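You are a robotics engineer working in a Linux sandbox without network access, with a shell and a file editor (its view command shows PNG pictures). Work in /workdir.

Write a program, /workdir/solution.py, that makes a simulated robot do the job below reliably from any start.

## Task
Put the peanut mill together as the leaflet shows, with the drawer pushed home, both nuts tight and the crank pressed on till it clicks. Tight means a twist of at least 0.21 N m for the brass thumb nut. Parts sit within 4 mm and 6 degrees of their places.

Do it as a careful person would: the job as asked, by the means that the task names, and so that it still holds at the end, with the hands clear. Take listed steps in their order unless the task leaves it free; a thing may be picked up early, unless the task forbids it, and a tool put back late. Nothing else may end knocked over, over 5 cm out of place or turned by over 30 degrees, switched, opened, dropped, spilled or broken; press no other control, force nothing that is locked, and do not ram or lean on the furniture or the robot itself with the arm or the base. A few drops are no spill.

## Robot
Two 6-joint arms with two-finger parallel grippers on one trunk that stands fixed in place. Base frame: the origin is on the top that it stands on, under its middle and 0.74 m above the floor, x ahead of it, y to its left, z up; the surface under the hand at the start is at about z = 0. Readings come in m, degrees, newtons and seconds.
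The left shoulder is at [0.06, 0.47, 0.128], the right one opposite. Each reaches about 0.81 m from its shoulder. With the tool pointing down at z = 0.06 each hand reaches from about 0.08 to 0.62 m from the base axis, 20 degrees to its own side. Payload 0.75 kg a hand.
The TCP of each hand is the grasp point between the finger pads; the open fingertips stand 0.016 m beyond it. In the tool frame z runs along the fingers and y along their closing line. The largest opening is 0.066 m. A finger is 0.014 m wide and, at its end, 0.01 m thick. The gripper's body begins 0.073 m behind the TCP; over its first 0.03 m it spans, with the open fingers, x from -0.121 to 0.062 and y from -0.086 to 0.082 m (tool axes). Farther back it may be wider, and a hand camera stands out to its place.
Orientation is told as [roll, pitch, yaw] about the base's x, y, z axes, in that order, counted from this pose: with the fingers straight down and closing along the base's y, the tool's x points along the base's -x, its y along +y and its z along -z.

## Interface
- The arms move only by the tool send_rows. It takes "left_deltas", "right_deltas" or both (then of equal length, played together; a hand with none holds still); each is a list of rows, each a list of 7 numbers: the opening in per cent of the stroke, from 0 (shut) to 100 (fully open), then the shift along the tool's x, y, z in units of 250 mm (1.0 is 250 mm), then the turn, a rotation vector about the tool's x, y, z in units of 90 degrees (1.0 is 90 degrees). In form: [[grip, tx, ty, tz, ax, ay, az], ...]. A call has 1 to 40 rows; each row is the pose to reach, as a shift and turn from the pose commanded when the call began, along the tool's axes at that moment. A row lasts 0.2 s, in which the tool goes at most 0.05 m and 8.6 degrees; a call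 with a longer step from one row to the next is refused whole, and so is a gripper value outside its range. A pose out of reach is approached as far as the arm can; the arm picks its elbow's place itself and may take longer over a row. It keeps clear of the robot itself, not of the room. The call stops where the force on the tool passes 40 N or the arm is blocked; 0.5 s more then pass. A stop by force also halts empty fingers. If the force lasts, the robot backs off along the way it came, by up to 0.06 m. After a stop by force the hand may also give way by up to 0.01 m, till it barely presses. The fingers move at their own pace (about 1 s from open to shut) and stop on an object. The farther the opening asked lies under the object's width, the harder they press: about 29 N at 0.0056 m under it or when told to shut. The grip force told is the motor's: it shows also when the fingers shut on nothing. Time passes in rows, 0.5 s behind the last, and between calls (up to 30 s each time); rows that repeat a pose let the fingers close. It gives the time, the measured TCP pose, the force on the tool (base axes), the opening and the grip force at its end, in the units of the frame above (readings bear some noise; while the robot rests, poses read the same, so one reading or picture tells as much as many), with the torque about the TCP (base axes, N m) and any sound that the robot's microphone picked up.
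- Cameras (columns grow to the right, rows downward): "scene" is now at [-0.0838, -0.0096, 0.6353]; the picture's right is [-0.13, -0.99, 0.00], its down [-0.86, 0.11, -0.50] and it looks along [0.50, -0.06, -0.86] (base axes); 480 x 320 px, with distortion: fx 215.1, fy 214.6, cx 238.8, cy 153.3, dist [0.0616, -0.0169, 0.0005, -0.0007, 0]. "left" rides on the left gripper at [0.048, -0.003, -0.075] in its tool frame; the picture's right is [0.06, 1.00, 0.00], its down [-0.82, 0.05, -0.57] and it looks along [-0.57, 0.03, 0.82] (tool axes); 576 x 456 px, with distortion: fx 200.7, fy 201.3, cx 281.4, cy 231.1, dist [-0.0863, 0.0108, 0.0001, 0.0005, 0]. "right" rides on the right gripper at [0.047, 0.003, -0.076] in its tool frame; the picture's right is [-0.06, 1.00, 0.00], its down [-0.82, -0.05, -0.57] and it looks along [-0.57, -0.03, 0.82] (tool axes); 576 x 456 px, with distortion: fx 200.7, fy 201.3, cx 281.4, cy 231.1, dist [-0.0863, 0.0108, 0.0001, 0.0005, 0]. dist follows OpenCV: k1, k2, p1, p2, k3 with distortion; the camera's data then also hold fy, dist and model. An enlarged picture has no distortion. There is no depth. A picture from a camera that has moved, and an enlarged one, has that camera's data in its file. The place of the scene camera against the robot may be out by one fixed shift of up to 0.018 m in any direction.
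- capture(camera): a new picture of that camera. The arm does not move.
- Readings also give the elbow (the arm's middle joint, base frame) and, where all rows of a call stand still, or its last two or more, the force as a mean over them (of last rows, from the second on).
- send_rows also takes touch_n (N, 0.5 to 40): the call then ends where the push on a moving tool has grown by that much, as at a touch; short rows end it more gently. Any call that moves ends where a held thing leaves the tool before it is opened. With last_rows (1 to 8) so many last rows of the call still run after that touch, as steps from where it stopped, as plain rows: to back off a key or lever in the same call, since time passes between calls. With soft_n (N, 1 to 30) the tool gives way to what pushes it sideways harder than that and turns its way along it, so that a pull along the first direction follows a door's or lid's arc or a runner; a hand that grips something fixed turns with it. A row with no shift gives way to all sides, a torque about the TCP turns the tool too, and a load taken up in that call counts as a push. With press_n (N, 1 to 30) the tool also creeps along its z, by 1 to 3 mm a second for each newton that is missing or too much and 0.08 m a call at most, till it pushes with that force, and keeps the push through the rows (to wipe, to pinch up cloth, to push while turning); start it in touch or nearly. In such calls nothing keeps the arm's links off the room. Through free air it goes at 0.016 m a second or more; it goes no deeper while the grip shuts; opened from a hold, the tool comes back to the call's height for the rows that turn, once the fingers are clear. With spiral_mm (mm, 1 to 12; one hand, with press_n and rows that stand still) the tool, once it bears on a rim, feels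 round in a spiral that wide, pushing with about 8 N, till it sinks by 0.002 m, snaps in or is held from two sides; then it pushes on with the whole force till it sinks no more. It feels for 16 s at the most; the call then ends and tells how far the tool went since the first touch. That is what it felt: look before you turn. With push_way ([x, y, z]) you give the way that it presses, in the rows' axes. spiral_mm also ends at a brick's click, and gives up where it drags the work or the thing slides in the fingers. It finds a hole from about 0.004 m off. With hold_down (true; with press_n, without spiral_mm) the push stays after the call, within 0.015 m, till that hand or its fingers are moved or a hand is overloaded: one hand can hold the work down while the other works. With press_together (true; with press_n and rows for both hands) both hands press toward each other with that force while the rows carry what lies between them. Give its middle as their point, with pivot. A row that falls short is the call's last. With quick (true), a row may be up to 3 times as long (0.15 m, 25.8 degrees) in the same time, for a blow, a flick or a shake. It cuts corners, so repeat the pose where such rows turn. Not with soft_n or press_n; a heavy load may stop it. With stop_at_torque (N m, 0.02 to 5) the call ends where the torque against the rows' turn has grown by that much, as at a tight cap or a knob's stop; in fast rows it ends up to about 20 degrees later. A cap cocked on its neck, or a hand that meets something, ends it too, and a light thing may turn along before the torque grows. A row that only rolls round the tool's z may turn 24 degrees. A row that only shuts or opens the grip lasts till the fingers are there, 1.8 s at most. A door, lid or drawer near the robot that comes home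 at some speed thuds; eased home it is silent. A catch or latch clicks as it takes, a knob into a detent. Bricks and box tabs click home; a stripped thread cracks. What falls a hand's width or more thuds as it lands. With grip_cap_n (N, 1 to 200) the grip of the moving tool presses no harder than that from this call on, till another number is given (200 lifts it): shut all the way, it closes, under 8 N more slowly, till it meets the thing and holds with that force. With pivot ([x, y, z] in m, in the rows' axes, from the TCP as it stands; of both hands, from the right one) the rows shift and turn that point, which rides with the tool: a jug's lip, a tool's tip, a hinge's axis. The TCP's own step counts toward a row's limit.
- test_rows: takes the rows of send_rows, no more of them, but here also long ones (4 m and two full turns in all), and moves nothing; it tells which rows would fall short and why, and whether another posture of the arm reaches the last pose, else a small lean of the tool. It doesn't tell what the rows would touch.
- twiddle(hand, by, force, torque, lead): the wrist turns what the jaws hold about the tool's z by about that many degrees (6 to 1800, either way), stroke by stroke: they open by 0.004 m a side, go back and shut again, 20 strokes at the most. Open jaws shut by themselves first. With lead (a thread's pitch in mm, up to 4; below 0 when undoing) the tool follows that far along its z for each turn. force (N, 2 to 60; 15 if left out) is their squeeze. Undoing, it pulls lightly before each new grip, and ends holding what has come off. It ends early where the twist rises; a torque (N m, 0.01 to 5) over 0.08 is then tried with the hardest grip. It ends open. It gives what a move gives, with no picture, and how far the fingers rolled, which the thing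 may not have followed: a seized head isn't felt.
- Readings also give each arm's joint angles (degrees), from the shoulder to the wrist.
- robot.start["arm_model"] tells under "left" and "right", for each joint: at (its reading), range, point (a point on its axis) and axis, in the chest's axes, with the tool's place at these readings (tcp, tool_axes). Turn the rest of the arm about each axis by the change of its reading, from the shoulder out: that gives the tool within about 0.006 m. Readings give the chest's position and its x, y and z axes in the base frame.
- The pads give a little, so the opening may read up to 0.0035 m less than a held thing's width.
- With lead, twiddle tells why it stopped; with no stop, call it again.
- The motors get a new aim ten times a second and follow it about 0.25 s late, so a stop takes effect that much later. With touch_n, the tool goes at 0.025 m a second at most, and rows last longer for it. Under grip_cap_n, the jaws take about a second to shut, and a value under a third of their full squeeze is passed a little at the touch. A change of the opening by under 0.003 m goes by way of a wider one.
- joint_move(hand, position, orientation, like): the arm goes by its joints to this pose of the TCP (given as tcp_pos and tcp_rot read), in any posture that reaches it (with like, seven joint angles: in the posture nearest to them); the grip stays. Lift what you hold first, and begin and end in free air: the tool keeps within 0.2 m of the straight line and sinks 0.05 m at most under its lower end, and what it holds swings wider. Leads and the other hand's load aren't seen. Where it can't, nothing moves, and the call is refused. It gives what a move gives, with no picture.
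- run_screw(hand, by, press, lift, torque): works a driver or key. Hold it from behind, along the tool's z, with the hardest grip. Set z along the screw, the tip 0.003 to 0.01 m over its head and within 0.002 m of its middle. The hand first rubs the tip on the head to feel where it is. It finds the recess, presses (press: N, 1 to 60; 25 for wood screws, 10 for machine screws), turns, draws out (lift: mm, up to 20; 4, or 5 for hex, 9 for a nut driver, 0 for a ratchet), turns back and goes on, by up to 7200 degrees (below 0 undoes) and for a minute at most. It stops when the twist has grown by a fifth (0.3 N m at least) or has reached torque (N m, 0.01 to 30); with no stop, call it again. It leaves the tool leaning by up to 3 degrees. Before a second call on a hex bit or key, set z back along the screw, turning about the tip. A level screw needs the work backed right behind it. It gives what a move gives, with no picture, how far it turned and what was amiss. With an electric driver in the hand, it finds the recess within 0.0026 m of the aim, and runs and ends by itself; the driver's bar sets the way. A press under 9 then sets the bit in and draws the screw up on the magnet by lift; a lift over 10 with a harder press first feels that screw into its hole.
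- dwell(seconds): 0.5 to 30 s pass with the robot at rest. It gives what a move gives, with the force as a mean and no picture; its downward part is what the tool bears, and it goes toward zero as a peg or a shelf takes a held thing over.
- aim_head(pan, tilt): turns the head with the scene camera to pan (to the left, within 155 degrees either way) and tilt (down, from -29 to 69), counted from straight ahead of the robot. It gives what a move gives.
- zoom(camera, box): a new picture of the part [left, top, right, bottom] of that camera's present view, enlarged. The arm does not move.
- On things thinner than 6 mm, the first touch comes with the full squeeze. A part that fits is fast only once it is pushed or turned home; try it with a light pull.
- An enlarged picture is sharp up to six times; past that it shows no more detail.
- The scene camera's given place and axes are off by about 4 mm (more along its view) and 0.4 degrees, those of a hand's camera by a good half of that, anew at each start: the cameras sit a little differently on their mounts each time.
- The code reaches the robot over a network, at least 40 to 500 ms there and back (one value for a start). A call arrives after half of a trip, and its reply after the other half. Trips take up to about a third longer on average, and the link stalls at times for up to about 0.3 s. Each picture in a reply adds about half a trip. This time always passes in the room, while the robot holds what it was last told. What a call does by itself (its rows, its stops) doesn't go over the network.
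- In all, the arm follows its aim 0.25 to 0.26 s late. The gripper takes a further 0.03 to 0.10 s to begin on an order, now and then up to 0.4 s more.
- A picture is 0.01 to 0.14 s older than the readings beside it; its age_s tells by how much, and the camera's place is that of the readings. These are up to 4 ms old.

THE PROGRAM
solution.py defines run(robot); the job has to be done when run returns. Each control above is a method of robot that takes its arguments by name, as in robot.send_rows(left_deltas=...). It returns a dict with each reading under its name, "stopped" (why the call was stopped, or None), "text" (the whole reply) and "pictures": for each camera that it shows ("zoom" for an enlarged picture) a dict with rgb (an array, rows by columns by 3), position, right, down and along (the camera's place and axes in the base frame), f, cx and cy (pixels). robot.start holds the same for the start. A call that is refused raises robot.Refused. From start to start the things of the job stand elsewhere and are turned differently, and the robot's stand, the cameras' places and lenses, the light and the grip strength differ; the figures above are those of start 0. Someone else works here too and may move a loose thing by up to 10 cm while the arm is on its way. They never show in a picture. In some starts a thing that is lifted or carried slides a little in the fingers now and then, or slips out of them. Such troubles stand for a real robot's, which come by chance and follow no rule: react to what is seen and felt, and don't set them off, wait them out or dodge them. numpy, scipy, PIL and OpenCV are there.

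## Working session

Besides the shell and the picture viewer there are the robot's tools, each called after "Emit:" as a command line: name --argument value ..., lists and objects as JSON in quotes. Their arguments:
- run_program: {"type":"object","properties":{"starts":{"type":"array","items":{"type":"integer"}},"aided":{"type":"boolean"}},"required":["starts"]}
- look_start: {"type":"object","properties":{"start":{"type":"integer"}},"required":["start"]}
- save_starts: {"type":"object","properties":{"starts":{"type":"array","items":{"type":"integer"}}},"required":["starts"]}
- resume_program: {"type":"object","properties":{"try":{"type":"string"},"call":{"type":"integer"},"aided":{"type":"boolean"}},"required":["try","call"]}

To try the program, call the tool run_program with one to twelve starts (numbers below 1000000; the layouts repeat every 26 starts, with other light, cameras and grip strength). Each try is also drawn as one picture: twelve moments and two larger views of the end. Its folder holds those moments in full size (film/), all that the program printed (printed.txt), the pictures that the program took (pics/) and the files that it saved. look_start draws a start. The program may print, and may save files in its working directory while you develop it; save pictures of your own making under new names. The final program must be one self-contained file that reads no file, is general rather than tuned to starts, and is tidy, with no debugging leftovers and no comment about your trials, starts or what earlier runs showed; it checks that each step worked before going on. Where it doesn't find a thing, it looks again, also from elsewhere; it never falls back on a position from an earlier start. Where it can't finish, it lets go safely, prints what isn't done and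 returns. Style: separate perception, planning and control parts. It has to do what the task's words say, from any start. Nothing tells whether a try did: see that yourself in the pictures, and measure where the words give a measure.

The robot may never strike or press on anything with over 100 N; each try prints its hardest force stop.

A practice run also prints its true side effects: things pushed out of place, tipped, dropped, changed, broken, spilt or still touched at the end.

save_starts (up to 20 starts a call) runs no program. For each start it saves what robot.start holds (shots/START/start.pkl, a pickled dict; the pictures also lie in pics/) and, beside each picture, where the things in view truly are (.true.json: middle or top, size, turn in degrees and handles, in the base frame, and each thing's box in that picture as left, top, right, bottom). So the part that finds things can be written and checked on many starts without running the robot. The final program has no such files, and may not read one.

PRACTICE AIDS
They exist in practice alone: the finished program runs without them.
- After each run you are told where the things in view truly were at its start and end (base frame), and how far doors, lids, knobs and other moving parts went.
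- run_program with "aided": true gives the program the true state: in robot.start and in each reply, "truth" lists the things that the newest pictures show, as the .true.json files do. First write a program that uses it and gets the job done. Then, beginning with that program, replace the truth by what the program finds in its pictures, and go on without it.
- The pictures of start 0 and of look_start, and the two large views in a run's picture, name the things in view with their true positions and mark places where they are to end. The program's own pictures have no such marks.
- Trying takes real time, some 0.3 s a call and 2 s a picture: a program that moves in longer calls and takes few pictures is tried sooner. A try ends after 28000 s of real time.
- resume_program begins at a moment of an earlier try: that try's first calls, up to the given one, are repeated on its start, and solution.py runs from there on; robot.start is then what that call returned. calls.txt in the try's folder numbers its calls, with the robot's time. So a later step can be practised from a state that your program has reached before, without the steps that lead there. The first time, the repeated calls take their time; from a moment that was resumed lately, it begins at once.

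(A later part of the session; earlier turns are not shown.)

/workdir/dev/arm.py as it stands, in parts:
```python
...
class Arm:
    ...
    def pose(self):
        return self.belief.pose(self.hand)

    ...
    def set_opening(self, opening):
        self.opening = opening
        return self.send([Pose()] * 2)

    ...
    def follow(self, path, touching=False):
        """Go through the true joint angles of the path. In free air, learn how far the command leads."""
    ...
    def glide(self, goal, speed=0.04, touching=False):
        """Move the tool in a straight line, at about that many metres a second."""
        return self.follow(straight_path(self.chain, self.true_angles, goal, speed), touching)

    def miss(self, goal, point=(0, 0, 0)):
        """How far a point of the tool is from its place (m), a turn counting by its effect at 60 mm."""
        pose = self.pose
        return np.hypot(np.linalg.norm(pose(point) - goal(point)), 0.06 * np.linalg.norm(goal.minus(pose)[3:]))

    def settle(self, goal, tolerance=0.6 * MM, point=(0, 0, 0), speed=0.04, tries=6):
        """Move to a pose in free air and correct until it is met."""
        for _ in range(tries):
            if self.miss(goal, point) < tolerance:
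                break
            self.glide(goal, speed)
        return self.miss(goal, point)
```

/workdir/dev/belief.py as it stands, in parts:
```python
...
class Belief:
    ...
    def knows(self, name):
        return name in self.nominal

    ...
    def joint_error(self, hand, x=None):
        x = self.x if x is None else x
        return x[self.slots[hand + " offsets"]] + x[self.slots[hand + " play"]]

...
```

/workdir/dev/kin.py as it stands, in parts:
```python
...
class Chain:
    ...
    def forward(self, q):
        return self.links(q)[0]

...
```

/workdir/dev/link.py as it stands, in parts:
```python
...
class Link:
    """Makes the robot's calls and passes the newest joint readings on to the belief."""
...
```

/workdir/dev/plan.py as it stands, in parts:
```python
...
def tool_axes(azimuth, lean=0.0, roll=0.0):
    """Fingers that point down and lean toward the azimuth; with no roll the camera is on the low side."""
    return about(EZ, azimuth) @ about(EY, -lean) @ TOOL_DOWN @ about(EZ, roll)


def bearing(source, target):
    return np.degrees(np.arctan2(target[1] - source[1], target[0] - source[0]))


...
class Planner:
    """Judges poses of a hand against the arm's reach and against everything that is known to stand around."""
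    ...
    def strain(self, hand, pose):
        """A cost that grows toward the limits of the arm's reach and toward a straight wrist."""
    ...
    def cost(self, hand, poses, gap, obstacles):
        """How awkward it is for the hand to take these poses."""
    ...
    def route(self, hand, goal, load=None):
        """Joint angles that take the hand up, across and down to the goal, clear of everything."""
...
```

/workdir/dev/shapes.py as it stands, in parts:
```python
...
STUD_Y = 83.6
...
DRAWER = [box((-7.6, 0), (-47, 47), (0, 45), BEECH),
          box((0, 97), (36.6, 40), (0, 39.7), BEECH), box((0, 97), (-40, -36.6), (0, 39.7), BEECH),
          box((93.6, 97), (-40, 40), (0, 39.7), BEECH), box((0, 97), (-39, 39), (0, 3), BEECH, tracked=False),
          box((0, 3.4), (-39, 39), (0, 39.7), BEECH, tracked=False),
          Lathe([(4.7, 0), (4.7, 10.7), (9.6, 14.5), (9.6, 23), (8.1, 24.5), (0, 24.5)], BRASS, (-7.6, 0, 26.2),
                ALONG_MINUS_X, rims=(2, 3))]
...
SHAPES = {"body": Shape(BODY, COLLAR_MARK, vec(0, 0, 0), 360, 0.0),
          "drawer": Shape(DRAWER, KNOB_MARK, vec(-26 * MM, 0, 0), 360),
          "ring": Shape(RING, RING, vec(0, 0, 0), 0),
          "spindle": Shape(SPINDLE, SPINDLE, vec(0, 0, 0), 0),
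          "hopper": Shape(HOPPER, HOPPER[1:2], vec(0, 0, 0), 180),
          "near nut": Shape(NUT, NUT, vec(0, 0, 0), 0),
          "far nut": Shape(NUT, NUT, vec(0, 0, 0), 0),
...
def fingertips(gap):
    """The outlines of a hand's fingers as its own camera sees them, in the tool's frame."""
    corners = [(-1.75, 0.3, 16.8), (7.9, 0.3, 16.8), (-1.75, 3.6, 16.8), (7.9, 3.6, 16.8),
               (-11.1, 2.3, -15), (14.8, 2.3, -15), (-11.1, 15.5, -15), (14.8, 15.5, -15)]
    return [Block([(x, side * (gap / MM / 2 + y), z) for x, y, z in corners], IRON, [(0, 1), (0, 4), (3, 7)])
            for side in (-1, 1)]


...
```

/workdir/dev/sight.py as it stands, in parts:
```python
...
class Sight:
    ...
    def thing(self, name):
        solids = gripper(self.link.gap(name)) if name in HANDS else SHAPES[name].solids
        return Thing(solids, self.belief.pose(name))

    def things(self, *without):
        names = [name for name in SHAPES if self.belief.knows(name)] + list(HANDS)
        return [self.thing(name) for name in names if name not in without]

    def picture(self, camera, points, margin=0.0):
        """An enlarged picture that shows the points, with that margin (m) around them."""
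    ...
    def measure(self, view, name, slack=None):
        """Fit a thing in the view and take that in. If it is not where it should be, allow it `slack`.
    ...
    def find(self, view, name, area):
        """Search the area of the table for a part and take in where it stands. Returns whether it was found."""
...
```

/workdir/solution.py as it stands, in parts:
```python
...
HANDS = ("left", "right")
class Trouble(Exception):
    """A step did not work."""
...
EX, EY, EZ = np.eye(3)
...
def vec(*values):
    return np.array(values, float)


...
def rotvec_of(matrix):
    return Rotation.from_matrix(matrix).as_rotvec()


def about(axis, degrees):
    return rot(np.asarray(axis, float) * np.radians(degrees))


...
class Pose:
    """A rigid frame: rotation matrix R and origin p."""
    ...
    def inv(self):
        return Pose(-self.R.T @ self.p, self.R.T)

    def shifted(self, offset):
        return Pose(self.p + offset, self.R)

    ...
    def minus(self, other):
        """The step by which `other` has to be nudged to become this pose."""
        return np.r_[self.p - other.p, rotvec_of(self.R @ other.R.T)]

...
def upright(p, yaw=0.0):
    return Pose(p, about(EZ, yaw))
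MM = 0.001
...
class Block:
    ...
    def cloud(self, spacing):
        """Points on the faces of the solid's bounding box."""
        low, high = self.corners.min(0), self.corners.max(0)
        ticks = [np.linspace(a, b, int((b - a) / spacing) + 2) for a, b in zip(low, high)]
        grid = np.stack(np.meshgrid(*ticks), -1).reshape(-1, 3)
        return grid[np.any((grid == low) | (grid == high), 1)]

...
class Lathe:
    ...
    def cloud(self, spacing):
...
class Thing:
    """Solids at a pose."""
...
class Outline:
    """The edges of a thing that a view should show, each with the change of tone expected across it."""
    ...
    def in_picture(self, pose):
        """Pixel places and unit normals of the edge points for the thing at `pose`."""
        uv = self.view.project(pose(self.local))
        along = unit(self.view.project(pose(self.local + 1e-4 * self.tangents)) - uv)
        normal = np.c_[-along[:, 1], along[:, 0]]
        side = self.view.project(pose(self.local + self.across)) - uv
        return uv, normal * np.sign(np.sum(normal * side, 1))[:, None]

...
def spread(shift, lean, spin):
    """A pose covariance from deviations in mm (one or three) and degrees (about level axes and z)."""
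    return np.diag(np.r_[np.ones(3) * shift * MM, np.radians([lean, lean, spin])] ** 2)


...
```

View /tmp/a.png

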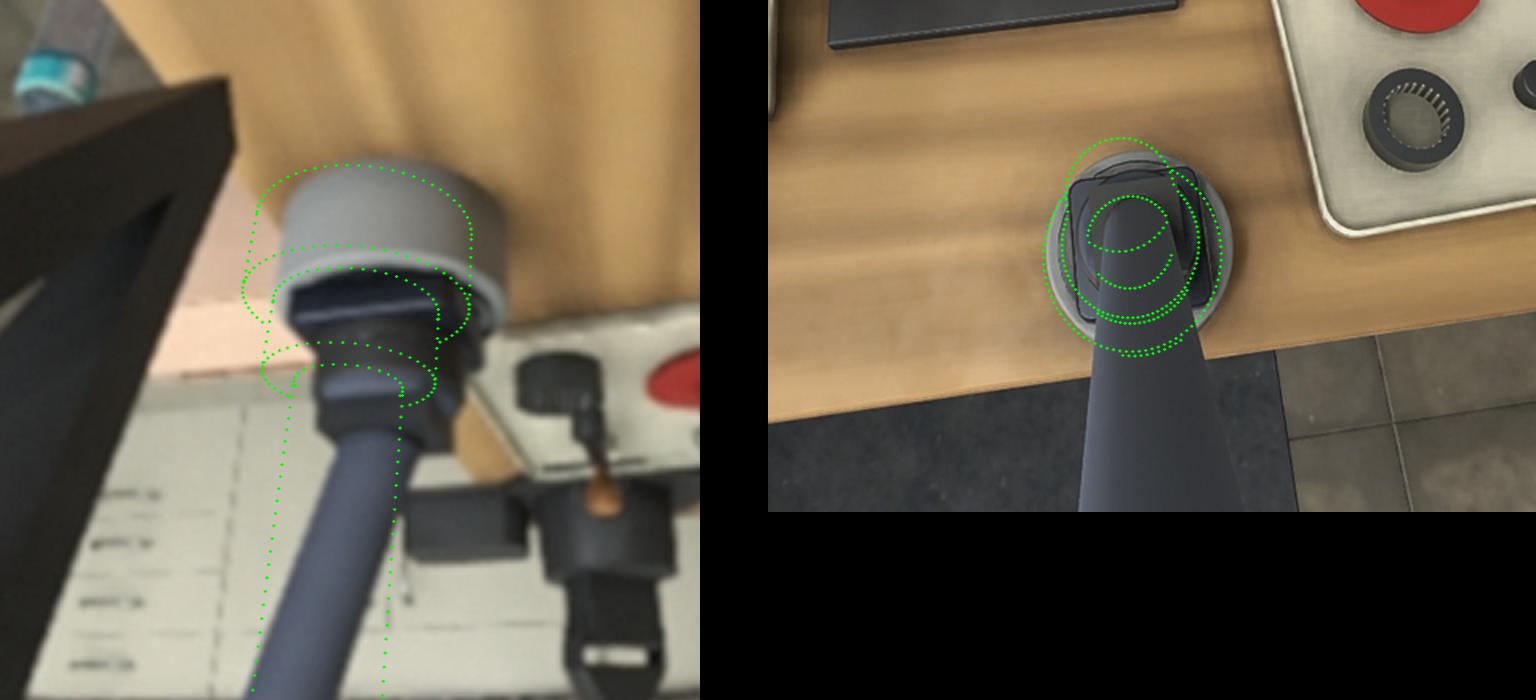

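```bash
cd /workdir/dev; sed -i 's/^POLE = .*/POLE = [Lathe([(48, 0), (48, 43), (44, 45), (44, 57), (32, 60), (32, 102), (20, 104), (20, 300)], FINGER)]/' shapes.py
cat > parts.py <<'E'
# ----------------------------------------------------------------------------
# Planning: how each part is held and where it goes
# ----------------------------------------------------------------------------
@dataclass
class Grasp:
    """A hand's pose in the part's frame, the opening to come with, and how wide the part is there."""
    tool: Pose
    opening: float
    width: float
    standoff: float
    penalty: float = 0.0


@dataclass
class Seat:
    """A part's place in the mill's frame, and the height at which it first meets anything on its way down."""
    place: Pose
    entry: float


SEATS = {"drawer": Seat(Pose(vec(-56.1, 0, 12) * MM), 12 * MM),
         "ring": Seat(Pose(vec(0, 0, 73.1) * MM), 80.2 * MM),
         "spindle": Seat(Pose(vec(0, 0, 73.1) * MM), 125 * MM),
         "hopper": Seat(Pose(vec(0, 0, 95.5) * MM), 109.5 * MM),
         "near nut": Seat(Pose(vec(0, STUD_Y, 100) * MM), 109.5 * MM),
         "far nut": Seat(Pose(vec(0, -STUD_Y, 100) * MM), 109.5 * MM),
         "cover": Seat(Pose(vec(0, 0, 144.5) * MM), 191 * MM),
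         "crank": Seat(Pose(vec(0, 0, 175) * MM), 191 * MM)}


def pinching(point, axes, pinch=PINCH):
    """The tool's pose that has the middle of its pads at the point (mm)."""
    return Pose(vec(*point) * MM - axes @ pinch, axes)


def grasps_for(name):
    """The ways to take a part that stands upright."""
    circle = range(0, 360, 15)
    if name == "drawer":
        return [Grasp(pinching((22, side * 38.3, 30), tool_axes(0)), 30 * MM, 3.4 * MM, 50 * MM, 0.3 * (side < 0))
                for side in (1, -1)]
    if name == "ring":
        return [Grasp(pinching((0, 0, 19), tool_axes(turn, 25)), FULL_GAP, 56 * MM, 45 * MM) for turn in circle]
    if name == "spindle":
        return [Grasp(pinching((0, 0, 58), tool_axes(turn, 30)), 50 * MM, 18 * MM, 55 * MM) for turn in circle]
    if name == "hopper":
        return [Grasp(pinching(about(EZ, turn) @ vec(-41, 0, 44), tool_axes(turn, 26, HOPPER_ROLL)), 28 * MM, 4 * MM,
                      50 * MM) for turn in circle]
    if name == "cover":
        return [Grasp(pinching((0, 0, 21.5), tool_axes(turn, 30)), 56 * MM, 30 * MM, 45 * MM) for turn in circle]
    if name == "crank":
        return [Grasp(pinching((0, 0, 13), tool_axes(90, 20)), 50 * MM, 25.8 * MM, 45 * MM)]
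    return [Grasp(pinching((0, 0, 12.5), tool_axes(turn), PINCH * EZ), 52 * MM, 27.6 * MM, 45 * MM) for turn in circle]


HOPPER_ROLL = -90


def backed_off(tool, distance):
    return tool.shifted(-distance * tool.R[:, 2])


def tool_for(place, tool_in_part, azimuth=None):
    """The tool's pose that puts the part at the place; a round part is turned so as to give the azimuth."""
    tool = place * tool_in_part
    if azimuth is None:
        return tool
    turn = about(place.R[:, 2], azimuth - bearing(tool.R[:, 0], (0, 0)))
    return Pose(place.p + turn @ (tool.p - place.p), turn @ tool.R)


def drawer_entry(depth, swing):
    """The drawer's pose in the mill's frame with its back `depth` (mm) inside; it comes in askew by `swing`."""
    turn = swing * np.clip((25 - depth) / 25, 0, 1)
    inside = max(0.0, depth + 40 * abs(np.sin(np.radians(turn))))
    back = vec(-56.1 + depth, inside * np.tan(np.radians(turn)) / 2, 15) * MM
    return upright(back, turn) * Pose(vec(-97, 0, 0) * MM)


def drawer_depths(swing):
    return [-10 - 40 * abs(np.sin(np.radians(swing))), 0, 12, 25, 50]
E
cat > job.py <<'E'
# ----------------------------------------------------------------------------
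# The job
# ----------------------------------------------------------------------------
NUDGED = spread((8, 8, 1), 1.0, 8)
SLIPPED = spread(4, 5, 5)
REST = {"left": Pose((0.30, 0.40, 0.24), tool_axes(-15)), "right": Pose((0.30, -0.36, 0.24), tool_axes(25))}


class Job:
    def __init__(self, robot):
        self.link = Link(robot)
        self.belief = self.link.belief
        self.sight = Sight(self.link)
        self.planner = Planner(self.sight)
        self.arms = {hand: Arm(self.link, hand) for hand in HANDS}

    # Looking ----------------------------------------------------------------
    def survey(self):
        views = {side: self.sight.survey(area) for side, area in TABLE_HALVES.items()}
        for name, side in (("body", "left"), ("cover", "right"), ("ring", "right"), ("crank", "right"),
                           ("hopper", "right"), ("drawer", "left"), ("near nut", "left"), ("far nut", "left"),
                           ("spindle", "right")):
            sides = sorted(TABLE_HALVES, key=lambda other: other != side)
            if not any(self.sight.find(views[half], name, TABLE_HALVES[half]) for half in sides):
                raise Trouble(f"the {name} is not to be seen")

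    def calibrate(self, hand):
        """Show the mill and the fingers to the hand's camera."""
        mill = self.belief.pose("body")
        azimuth = bearing(self.link.chains[hand].shoulder, mill.p)
        back = about(EZ, azimuth) @ vec(-0.06, 0, 0.19)
        self.travel(hand, Pose(mill.p + back, tool_axes(azimuth, 5)))
        tips = self.belief.pose(hand)([(0, y, z) for y in (-0.045, 0.045) for z in (0, 0.02)])
        view = self.sight.picture(hand, np.r_[self.sight.thing("body").cloud(0.05), tips], 15 * MM)
        if not (self.sight.measure(view, hand) and self.sight.measure(view, "body", NUDGED)):
            raise Trouble("the mill is not where it was")

    def look_at(self, hand, name, slack=NUDGED):
        view = self.sight.picture(hand, self.sight.thing(name).cloud(0.02), 14 * MM)
        return self.sight.measure(view, name, slack)

    def look_at_work(self, hand, name, focus):
        """Measure the mill and the held part against each other, from the hand and from above."""
        points = np.r_[self.sight.thing(name).cloud(0.02), self.belief.pose("body")(focus)]
        seen = {"body": False, name: False}
        for camera in (hand, "scene"):
            if camera == "scene":
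                points = np.r_[points, self.sight.thing("body").cloud(0.05)]
            view = self.sight.picture(camera, points, 8 * MM)
            seen["body"] |= self.sight.measure(view, "body", NUDGED)
            seen[name] |= self.sight.measure(view, name, SLIPPED)
        if not all(seen.values()):
            raise Trouble(f"the mill or the {name} is not to be seen")

    # Moving -----------------------------------------------------------------
    def travel(self, hand, goal, load=None):
        self.arms[hand].follow(self.planner.route(hand, goal, load))

    def rest(self, hand):
        if np.linalg.norm(self.arms[hand].pose.p - REST[hand].p) > 0.05:
            self.travel(hand, REST[hand])

    def holding(self, hand, name):
        """The tool's pose in the frame of the part that it holds."""
        return self.belief.pose(name).inv() * self.belief.pose(hand)

    def pick(self, hand, name, later_cost=lambda grasp: 0.0):
        arm = self.arms[hand]
        part, obstacles = self.belief.pose(name), self.planner.obstacles(hand, name)
        grasp = min(grasps_for(name), key=lambda g: g.penalty + later_cost(g) + self.planner.cost(
            hand, [part * g.tool, backed_off(part * g.tool, g.standoff)], g.opening, obstacles))
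        arm.opening = grasp.opening
        self.travel(hand, backed_off(part * grasp.tool, grasp.standoff))
        if not self.look_at(hand, name):
            raise Trouble(f"the {name} is not where it was")
        arm.settle(backed_off(self.belief.pose(name) * grasp.tool, 0.6 * grasp.standoff), 1.5 * MM)
        if not self.look_at(hand, name):
            raise Trouble(f"the {name} is not where it was")
        arm.settle(self.belief.pose(name) * grasp.tool, 0.7 * MM, speed=0.03)
        arm.set_opening(0.0)
        if not -4.5 * MM < arm.gap - grasp.width < 4 * MM:
            raise Trouble(f"the {name} is not in the fingers")
        self.belief.put(name, self.belief.pose(name), spread(1.5, 2, 2), hand)
        arm.glide(arm.pose.shifted(30 * MM * EZ))
        return grasp

    def release(self, hand, name, grasp):
        arm = self.arms[hand]
        self.belief.put(name, self.belief.pose(name), spread(1.5, 1.5, 2), "body")
        arm.set_opening(min(grasp.opening, grasp.width + 16 * MM))
        arm.glide(backed_off(arm.pose, grasp.standoff), 0.05)

    def push_to(self, hand, goal, way):
        """Move to a pose that may be blocked. Returns how far the tool stays short of it along `way`."""
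        arm = self.arms[hand]
        arm.glide(goal, 0.015, touching=True)
        return (goal.p - arm.pose.p) @ way

    # The steps --------------------------------------------------------------
    def fit_drawer(self):
        hand, name, arm = "left", "drawer", self.arms["left"]
        mill = self.belief.pose("body")
        swing = min((0, -8, 8, -14, 14, -20, 20), key=lambda s: abs(s) / 8 + sum(max(0.0, 9 - 1000 * np.min(np.linalg.norm(
            Thing(DRAWER[-1:], mill * drawer_entry(d, s)).cloud(4 * MM)[:, None] - self.planner.fixtures, axis=2)))
            for d in drawer_depths(s)))
        entries = [drawer_entry(depth, swing) for depth in drawer_depths(swing)]
        obstacles = self.planner.obstacles(hand, name, "body")
        grasp = self.pick(hand, name, lambda g: self.planner.cost(hand, [mill * entries[0] * g.tool], g.width, obstacles))

        def tool(entry, lift=0.0):
            return (self.belief.pose("body") * entry).shifted(lift * EZ) * self.holding(hand, name)

        focus = vec((-56, 60, 73), (-56, -60, 73), (30, 60, 73), (30, -60, 73)) * MM
        self.travel(hand, tool(entries[0], 20 * MM), name)
        self.look_at_work(hand, name, focus)
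        arm.settle(tool(entries[0]))
        self.look_at_work(hand, name, focus)
        arm.settle(tool(entries[0]))
        for entry in entries[1:]:
            if self.push_to(hand, tool(entry), mill.R[:, 0]) > 4 * MM:
                raise Trouble("the drawer catches")
        self.push_to(hand, tool(entries[-1], -3.5 * MM), -EZ)
        self.release(hand, name, grasp)
        self.push_drawer_home()

    def push_drawer_home(self):
        hand, arm = "left", self.arms["left"]
        if not self.look_at(hand, "drawer"):
            raise Trouble("the drawer is not to be seen")
        mill = self.belief.pose("body")
        out = SEATS["drawer"].place.p[0] - (mill.inv() * self.belief.pose("drawer")).p[0]
        obstacles = self.planner.obstacles(hand, "drawer")

        def behind_knob(azimuth, distance):
            return mill * pinching((-56.1 - 32.1 - 7 - distance / MM, 0, 38), tool_axes(azimuth))

        azimuth = min(range(-45, 46, 15), key=lambda a: abs(a) / 60 + self.planner.cost(
            hand, [behind_knob(a, out + 10 * MM), behind_knob(a, 0)], 0.0, obstacles))
        arm.opening = 0.0
        self.travel(hand, behind_knob(azimuth, out + 12 * MM))
        arm.settle(behind_knob(azimuth, out + 8 * MM), 1 * MM)
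        for distance in (out / 2, 6 * MM, 0, -3 * MM, -6 * MM, -9 * MM):
            if self.push_to(hand, behind_knob(azimuth, distance), mill.R[:, 0]) > 2.5 * MM and distance < 1 * MM:
                break
        arm.glide(behind_knob(azimuth, 15 * MM))
        arm.opening = FULL_GAP
        arm.glide(behind_knob(azimuth, 15 * MM).shifted(60 * MM * EZ), 0.08)
        self.belief.put("drawer", mill * SEATS["drawer"].place, spread((2, 2, 0.5), 0.5, 2), "body")
        self.check_seated(hand, "drawer")

    def check_seated(self, hand, name):
        view = self.sight.picture(hand, self.sight.thing(name).cloud(0.02), 30 * MM)
        self.sight.measure(view, "body")
        self.sight.measure(view, name, SLIPPED)

    def stack(self, name, hand="right"):
        """Take a part and lower it onto the mill."""
        arm, seat = self.arms[hand], SEATS[name]
        mill = self.belief.pose("body")
        azimuth = None if SHAPES[name].period else bearing(arm.chain.shoulder, mill(seat.place.p))

        def place(height):
            return self.belief.pose("body") * Pose(np.r_[seat.place.p[:2], height])

        def tool(height):
            return tool_for(place(height), self.holding(hand, name), azimuth)

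        obstacles = self.planner.obstacles(hand, name)
        grasp = self.pick(hand, name, lambda g: 0.0 if azimuth is not None else sum(self.planner.strain(
            hand, tool_for(place(height), g.tool)) for height in (seat.place.p[2], 0.21)))
        focus = seat.place.p * vec(1, 1, 0) + vec((-55, -55, 73), (55, 55, 73), (-55, 55, 73), (55, -55, 73)) * MM
        self.travel(hand, tool(seat.entry + 22 * MM), name)
        self.look_at_work(hand, name, focus)
        point = self.holding(hand, name).inv().p
        for _ in range(3):
            arm.settle(tool(seat.entry + 6 * MM), 0.4 * MM, point, 0.02)
            self.look_at_work(hand, name, focus)
            if arm.miss(tool(seat.entry + 6 * MM), point) < 1.0 * MM:
                break
        arm.settle(tool(seat.entry + 3 * MM), 0.4 * MM, point, 0.015)
        heights = [*np.arange(seat.entry - 3 * MM, seat.place.p[2] + 2 * MM, -8 * MM), seat.place.p[2],
                   seat.place.p[2] - 3 * MM, seat.place.p[2] - 6 * MM]
        for height in heights:
            if self.push_to(hand, tool(height), -EZ) > 2.5 * MM:
                break
        self.look_at_work(hand, name, focus)
        self.release(hand, name, grasp)
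        self.check_seated(hand, name)


def run(robot):
    job = Job(robot)
    job.survey()
E
cat > devtail.py <<'E'


# ============================ DEV ONLY ============================
import pickle as _pk, time as _time, traceback as _tb, base64 as _b64, zlib as _zl
np.set_printoptions(suppress=True, precision=2, linewidth=200)
class _D: calls=0; pics=0; job=None; log=open('log.txt','w'); views=[]; cur=None; truth=None
def _say(*a):
    print('[%d %.0fs]'%(_D.calls,_D.job.link.readings['clock'] if _D.job else 0),*a,file=_D.log,flush=True)
def _wrap(cls,name):
    def deco(f):
        orig=getattr(cls,name); setattr(cls,name,lambda self,*a,**k:f(orig,self,*a,**k))
    return deco
def _p6(P): return '%s %s'%((P.p*1000).round(1),np.degrees(rotvec_of(P.R)).round(1))
def _s6(s): return '%s %s'%((s[:3]*1000).round(1),np.degrees(s[3:]).round(1))
@_wrap(Link,'call')
def _(orig,self,name,**k):
    _D.calls+=1; r=orig(self,name,**k)
    if r.get('truth'): _D.truth=r['truth']
    extra=[l for l in r['text'].split('\n') if not l.startswith(('clock','left_','right_','chest','head pan','left joints','right joints'))]
    if name!='zoom' and (extra or r['stopped']): _say('   ',name,{a:b for a,b in k.items() if 'deltas' not in a},r['stopped'],' / '.join(extra)[:400])
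    return r
@_wrap(Arm,'follow')
def _(orig,self,path,touching=False):
    goal=self.chain.forward(path[-1]); d=np.linalg.norm(goal.p-self.pose.p)*1000
    try: return orig(self,path,touching)
    finally:
        R=self.link.readings
        _say('  move',self.hand[0],'T' if touching else ' ','%5.1f'%d,'to',(goal.p*1000).round(0),'err',_s6(self.pose.minus(goal)),'F',np.array(R[self.hand+'_force']).round(0),'gap %.1f'%(self.gap*1000),
             'dq',np.degrees(self.true_angles-path[-1]).round(2) if DEV.get('dq') else '')
@_wrap(Arm,'set_opening')
def _(orig,self,o):
    r=orig(self,o); _say('  grip',self.hand[0],'%.0f'%(o*1000),'gap %.1f'%(self.gap*1000),'force',r[self.hand+'_grip_force']); return r
def _flush():
    if _D.cur is not None: cv2.imwrite('v%03d.jpg'%_D.cur[2],_D.cur[1]); _D.cur=None
@_wrap(Sight,'picture')
def _(orig,self,*a,**k):
    _flush(); v=orig(self,*a,**k); v.number=_D.calls
    _D.views.append((_D.calls,v.camera,_pk.dumps(_state(_D.job))))
    return v
_hunt=hunt_pose; _last=[]
def hunt_pose(*a,**k):
    f=_hunt(*a,**k); _last.append(f); return f
@_wrap(Sight,'measure')
def _(orig,self,view,name,slack=None):
    before=self.belief.pose(view.camera).inv()*self.belief.pose(name); _last.clear(); t=_time.time()
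    ok=orig(self,view,name,slack)
    cam=self.belief.pose(view.camera); view.pose=cam; now=self.belief.pose(name); step=now.minus(cam*before)
    rel='' if name in HANDS or name=='body' or not self.belief.knows('body') else 'in mill '+_p6(self.belief.pose('body').inv()*now)
    _say(' see',view.camera[:5],name,'OK' if ok else 'FAIL',' '.join('%.2f/%d'%(f.support,f.count) for f in _last),'moved',_s6(step),rel,'f%.0f %.1fs'%(view.f[0],_time.time()-t))
    if _D.cur is None or _D.cur[0] is not view:
        _flush(); _D.cur=[view,cv2.resize(view.rgb[:,:,::-1].copy(),None,fx=1.5,fy=1.5,interpolation=cv2.INTER_CUBIC),view.number]
    th=Thing(fingertips(self.link.gap(name)),now) if name in HANDS else self.thing(name)
    o=Outline(view,th,self.things(name))
    if len(o):
        for p in (o.in_picture(now)[0]+.5)*1.5-.5: cv2.circle(_D.cur[1],(int(p[0]*16),int(p[1]*16)),14,((255,255,0) if name=='body' else (0,255,0)) if ok else (0,0,255),-1,cv2.LINE_AA,4)
    return ok
def _state(job):
    b=job.belief
    return dict(x=b.x,P=b.P,slots=b.slots,nominal={k:(v.p,v.R) for k,v in b.nominal.items()},parent=b.parent,angles=b.angles,
                arms={h:(a.aim,a.opening) for h,a in job.arms.items()},gaps={h:job.link.gap(h) for h in HANDS},calls=_D.calls,
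                extra={k:v for k,v in vars(job).items() if k not in('link','belief','sight','planner','arms')})
def _restore(job,s):
    b=job.belief; b.x,b.P,b.slots,b.parent,b.angles=s['x'],s['P'],s['slots'],s['parent'],s['angles']; b.nominal={k:Pose(*v) for k,v in s['nominal'].items()}
    for h,(aim,o) in s['arms'].items(): job.arms[h].aim,job.arms[h].opening=aim,o
    _D.calls=s['calls']; vars(job).update(s['extra'])
def checkpoint(label):
    st={k:v for k,v in _D.start.items() if k!='truth'}; st['pictures']={c:{**p,'rgb':np.zeros_like(p['rgb'])} for c,p in st['pictures'].items()}
    open('ck%d.bin'%_D.calls,'wb').write(_zl.compress(_pk.dumps((st,_state(_D.job))))); _say('=== checkpoint',_D.calls,label,'offsets',*[np.degrees(_D.job.belief.joint_error(h)).round(1) for h in HANDS])
def truth(*names):
    for t in _D.truth or []:
        if any(n in t['name'] for n in names): _say('   truth',{k:v for k,v in t.items() if k not in('box','size')})
@_wrap(Job,'__init__')
def _(orig,self,robot):
    if DEV.get('state'):
        st,s=_pk.loads(_zl.decompress(_b64.b64decode(DEV['state']))); now=robot.start; robot.start=st; _D.start=st
        orig(self,robot); _D.job=self; _restore(self,s)
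        if 'clock' in now: self.link.readings=now
        else: self.link.readings=robot.dwell(seconds=0.5); _D.calls+=1
    else:
        _D.start=robot.start; orig(self,robot); _D.job=self
for _n in DEV.get('trace',()):
    def _mk(n):
        @_wrap(Job,n)
        def _(orig,self,*a,**k):
            if n in DEV.get('marks',()): checkpoint('%s %s'%(n,[x for x in a if isinstance(x,str)]))
            else: _say('---',n,[x for x in a if isinstance(x,str)])
            try: return orig(self,*a,**k)
            except Trouble as e: _say('!!! trouble in',n,':',e); raise
    if hasattr(Job,_n): _mk(_n)
_run=globals().get('trial',run)
def run(robot):
    t=_time.time()
    try: _run(robot)
    except Exception: _say(_tb.format_exc()); print(_tb.format_exc()[-600:])
    finally:
        _flush()
        if _D.job: checkpoint('end')
        _pk.dump(_D.views,open('views.pkl','wb')); _say('real time %.0f'%(_time.time()-t))
E
cat > build.py <<'E'
"""build.py [final | dev] [trial file] [checkpoint file]"""
import sys,base64,os
os.chdir('/workdir/dev')
mods='head geo mat solids shapes edges search belief sight kin plan parts link arm job'.split()
src='\n\n'.join(open(m+'.py').read().rstrip('\n')+'\n' for m in mods)
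if sys.argv[1]=='dev':
    DEV=dict(trace='survey calibrate pick release fit_drawer push_drawer_home stack check_seated fit_nut hand_over press_crank refind screw attempt'.split(),
             marks='calibrate fit_drawer push_drawer_home stack fit_nut hand_over press_crank screw'.split(),dq=os.environ.get('DQ'))
    if len(sys.argv)>2 and sys.argv[2]!='-': src+='\n\n'+open(sys.argv[2]).read()
    if len(sys.argv)>3: DEV['state']=base64.b64encode(open(sys.argv[3],'rb').read()).decode()
    src+='\nDEV=%r\n'%DEV+open('devtail.py').read()
open('/workdir/solution.py','w').write(src)
compile(src,'solution.py','exec'); print('built',len(src.split('\n')),'lines')
E
cat > /tmp/tr.py <<'E'
def trial(robot):
    job=Job(robot); job.survey()
    job.rest("right"); job.calibrate("left"); job.fit_drawer(); truth('drawer','body')
    job.rest("left"); job.calibrate("right"); job.stack("ring"); truth('ring','body')
E
DQ=1 python3 build.py dev /tmp/tr.py
```

```text
built 1538 lines
```

Emit:
run_program --starts '[0]' --aided true

```text
start 0: the program ran to its end; ended at 272 s after 101 calls; force stops 0; side effects: none; picture: runs/007_start0/film.png
truly, at the start (base frame, m): peanut mill body middle [0.223, 0.069, 0.063], turned -90.0 degrees; mill drawer middle [0.256, 0.291, 0.027], turned -88.0 degrees; grinding ring middle [0.053, -0.169, 0.015], turned -88.0 degrees; grinding spindle middle [0.157, -0.315, 0.063], turned -88.0 degrees; mill hopper middle [0.253, -0.221, 0.032], turned -88.0 degrees; hopper cover middle [0.152, -0.195, 0.017], turned -88.0 degrees; brass thumb nut middle [0.138, 0.319, 0.013], turned -88.0 degrees; brass thumb nut middle [0.14, 0.255, 0.013], turned -88.0 degrees; mill crank middle [0.065, -0.286, 0.031], turned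 -88.0 degrees; finished pastry roll middle [0.465, 0.44, 0.014], turned -87.0 degrees; small brown tray middle [0.495, 0.44, 0.011], turned -90.0 degrees; finished pastry roll middle [0.523, 0.44, 0.014], turned -94.0 degrees; peanut mill leaflet middle [0.507, -0.04, 0.133], turned -92.0 degrees; mill parts tray middle [0.153, -0.235, 0.017], turned -88.0 degrees; drawer tray middle [0.224, 0.289, 0.007], turned -88.0 degrees; large pastry sheet middle [0.444, -0.42, 0.016]
truly, at the end (base frame, m): peanut mill body middle [0.223, 0.069, 0.063], turned -90.0 degrees; mill drawer middle [0.21, 0.067, 0.037], turned -90.0 degrees; grinding ring middle [0.233, 0.069, 0.085], turned -18.0 degrees; grinding spindle middle [0.157, -0.315, 0.063], turned -88.0 degrees; mill hopper middle [0.253, -0.221, 0.032], turned -88.0 degrees; hopper cover middle [0.152, -0.195, 0.017], turned -88.0 degrees; brass thumb nut middle [0.138, 0.319, 0.013], turned -88.0 degrees; brass thumb nut middle [0.14, 0.255, 0.013], turned -88.0 degrees; mill crank middle [0.065, -0.286, 0.031], turned -88.0 degrees; drawer tray middle [0.224, 0.289, 0.007], turned -88.0 degrees; finished pastry roll middle [0.465, 0.44, 0.014], turned -87.0 degrees; peanut mill leaflet middle [0.507, -0.04, 0.133], turned -92.0 degrees; small brown tray middle [0.495, 0.44, 0.011], turned -90.0 degrees; finished pastry roll middle [0.523, 0.44, 0.014], turned -94.0 degrees; mill parts tray middle [0.153, -0.235, 0.017], turned -88.0 degrees
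```

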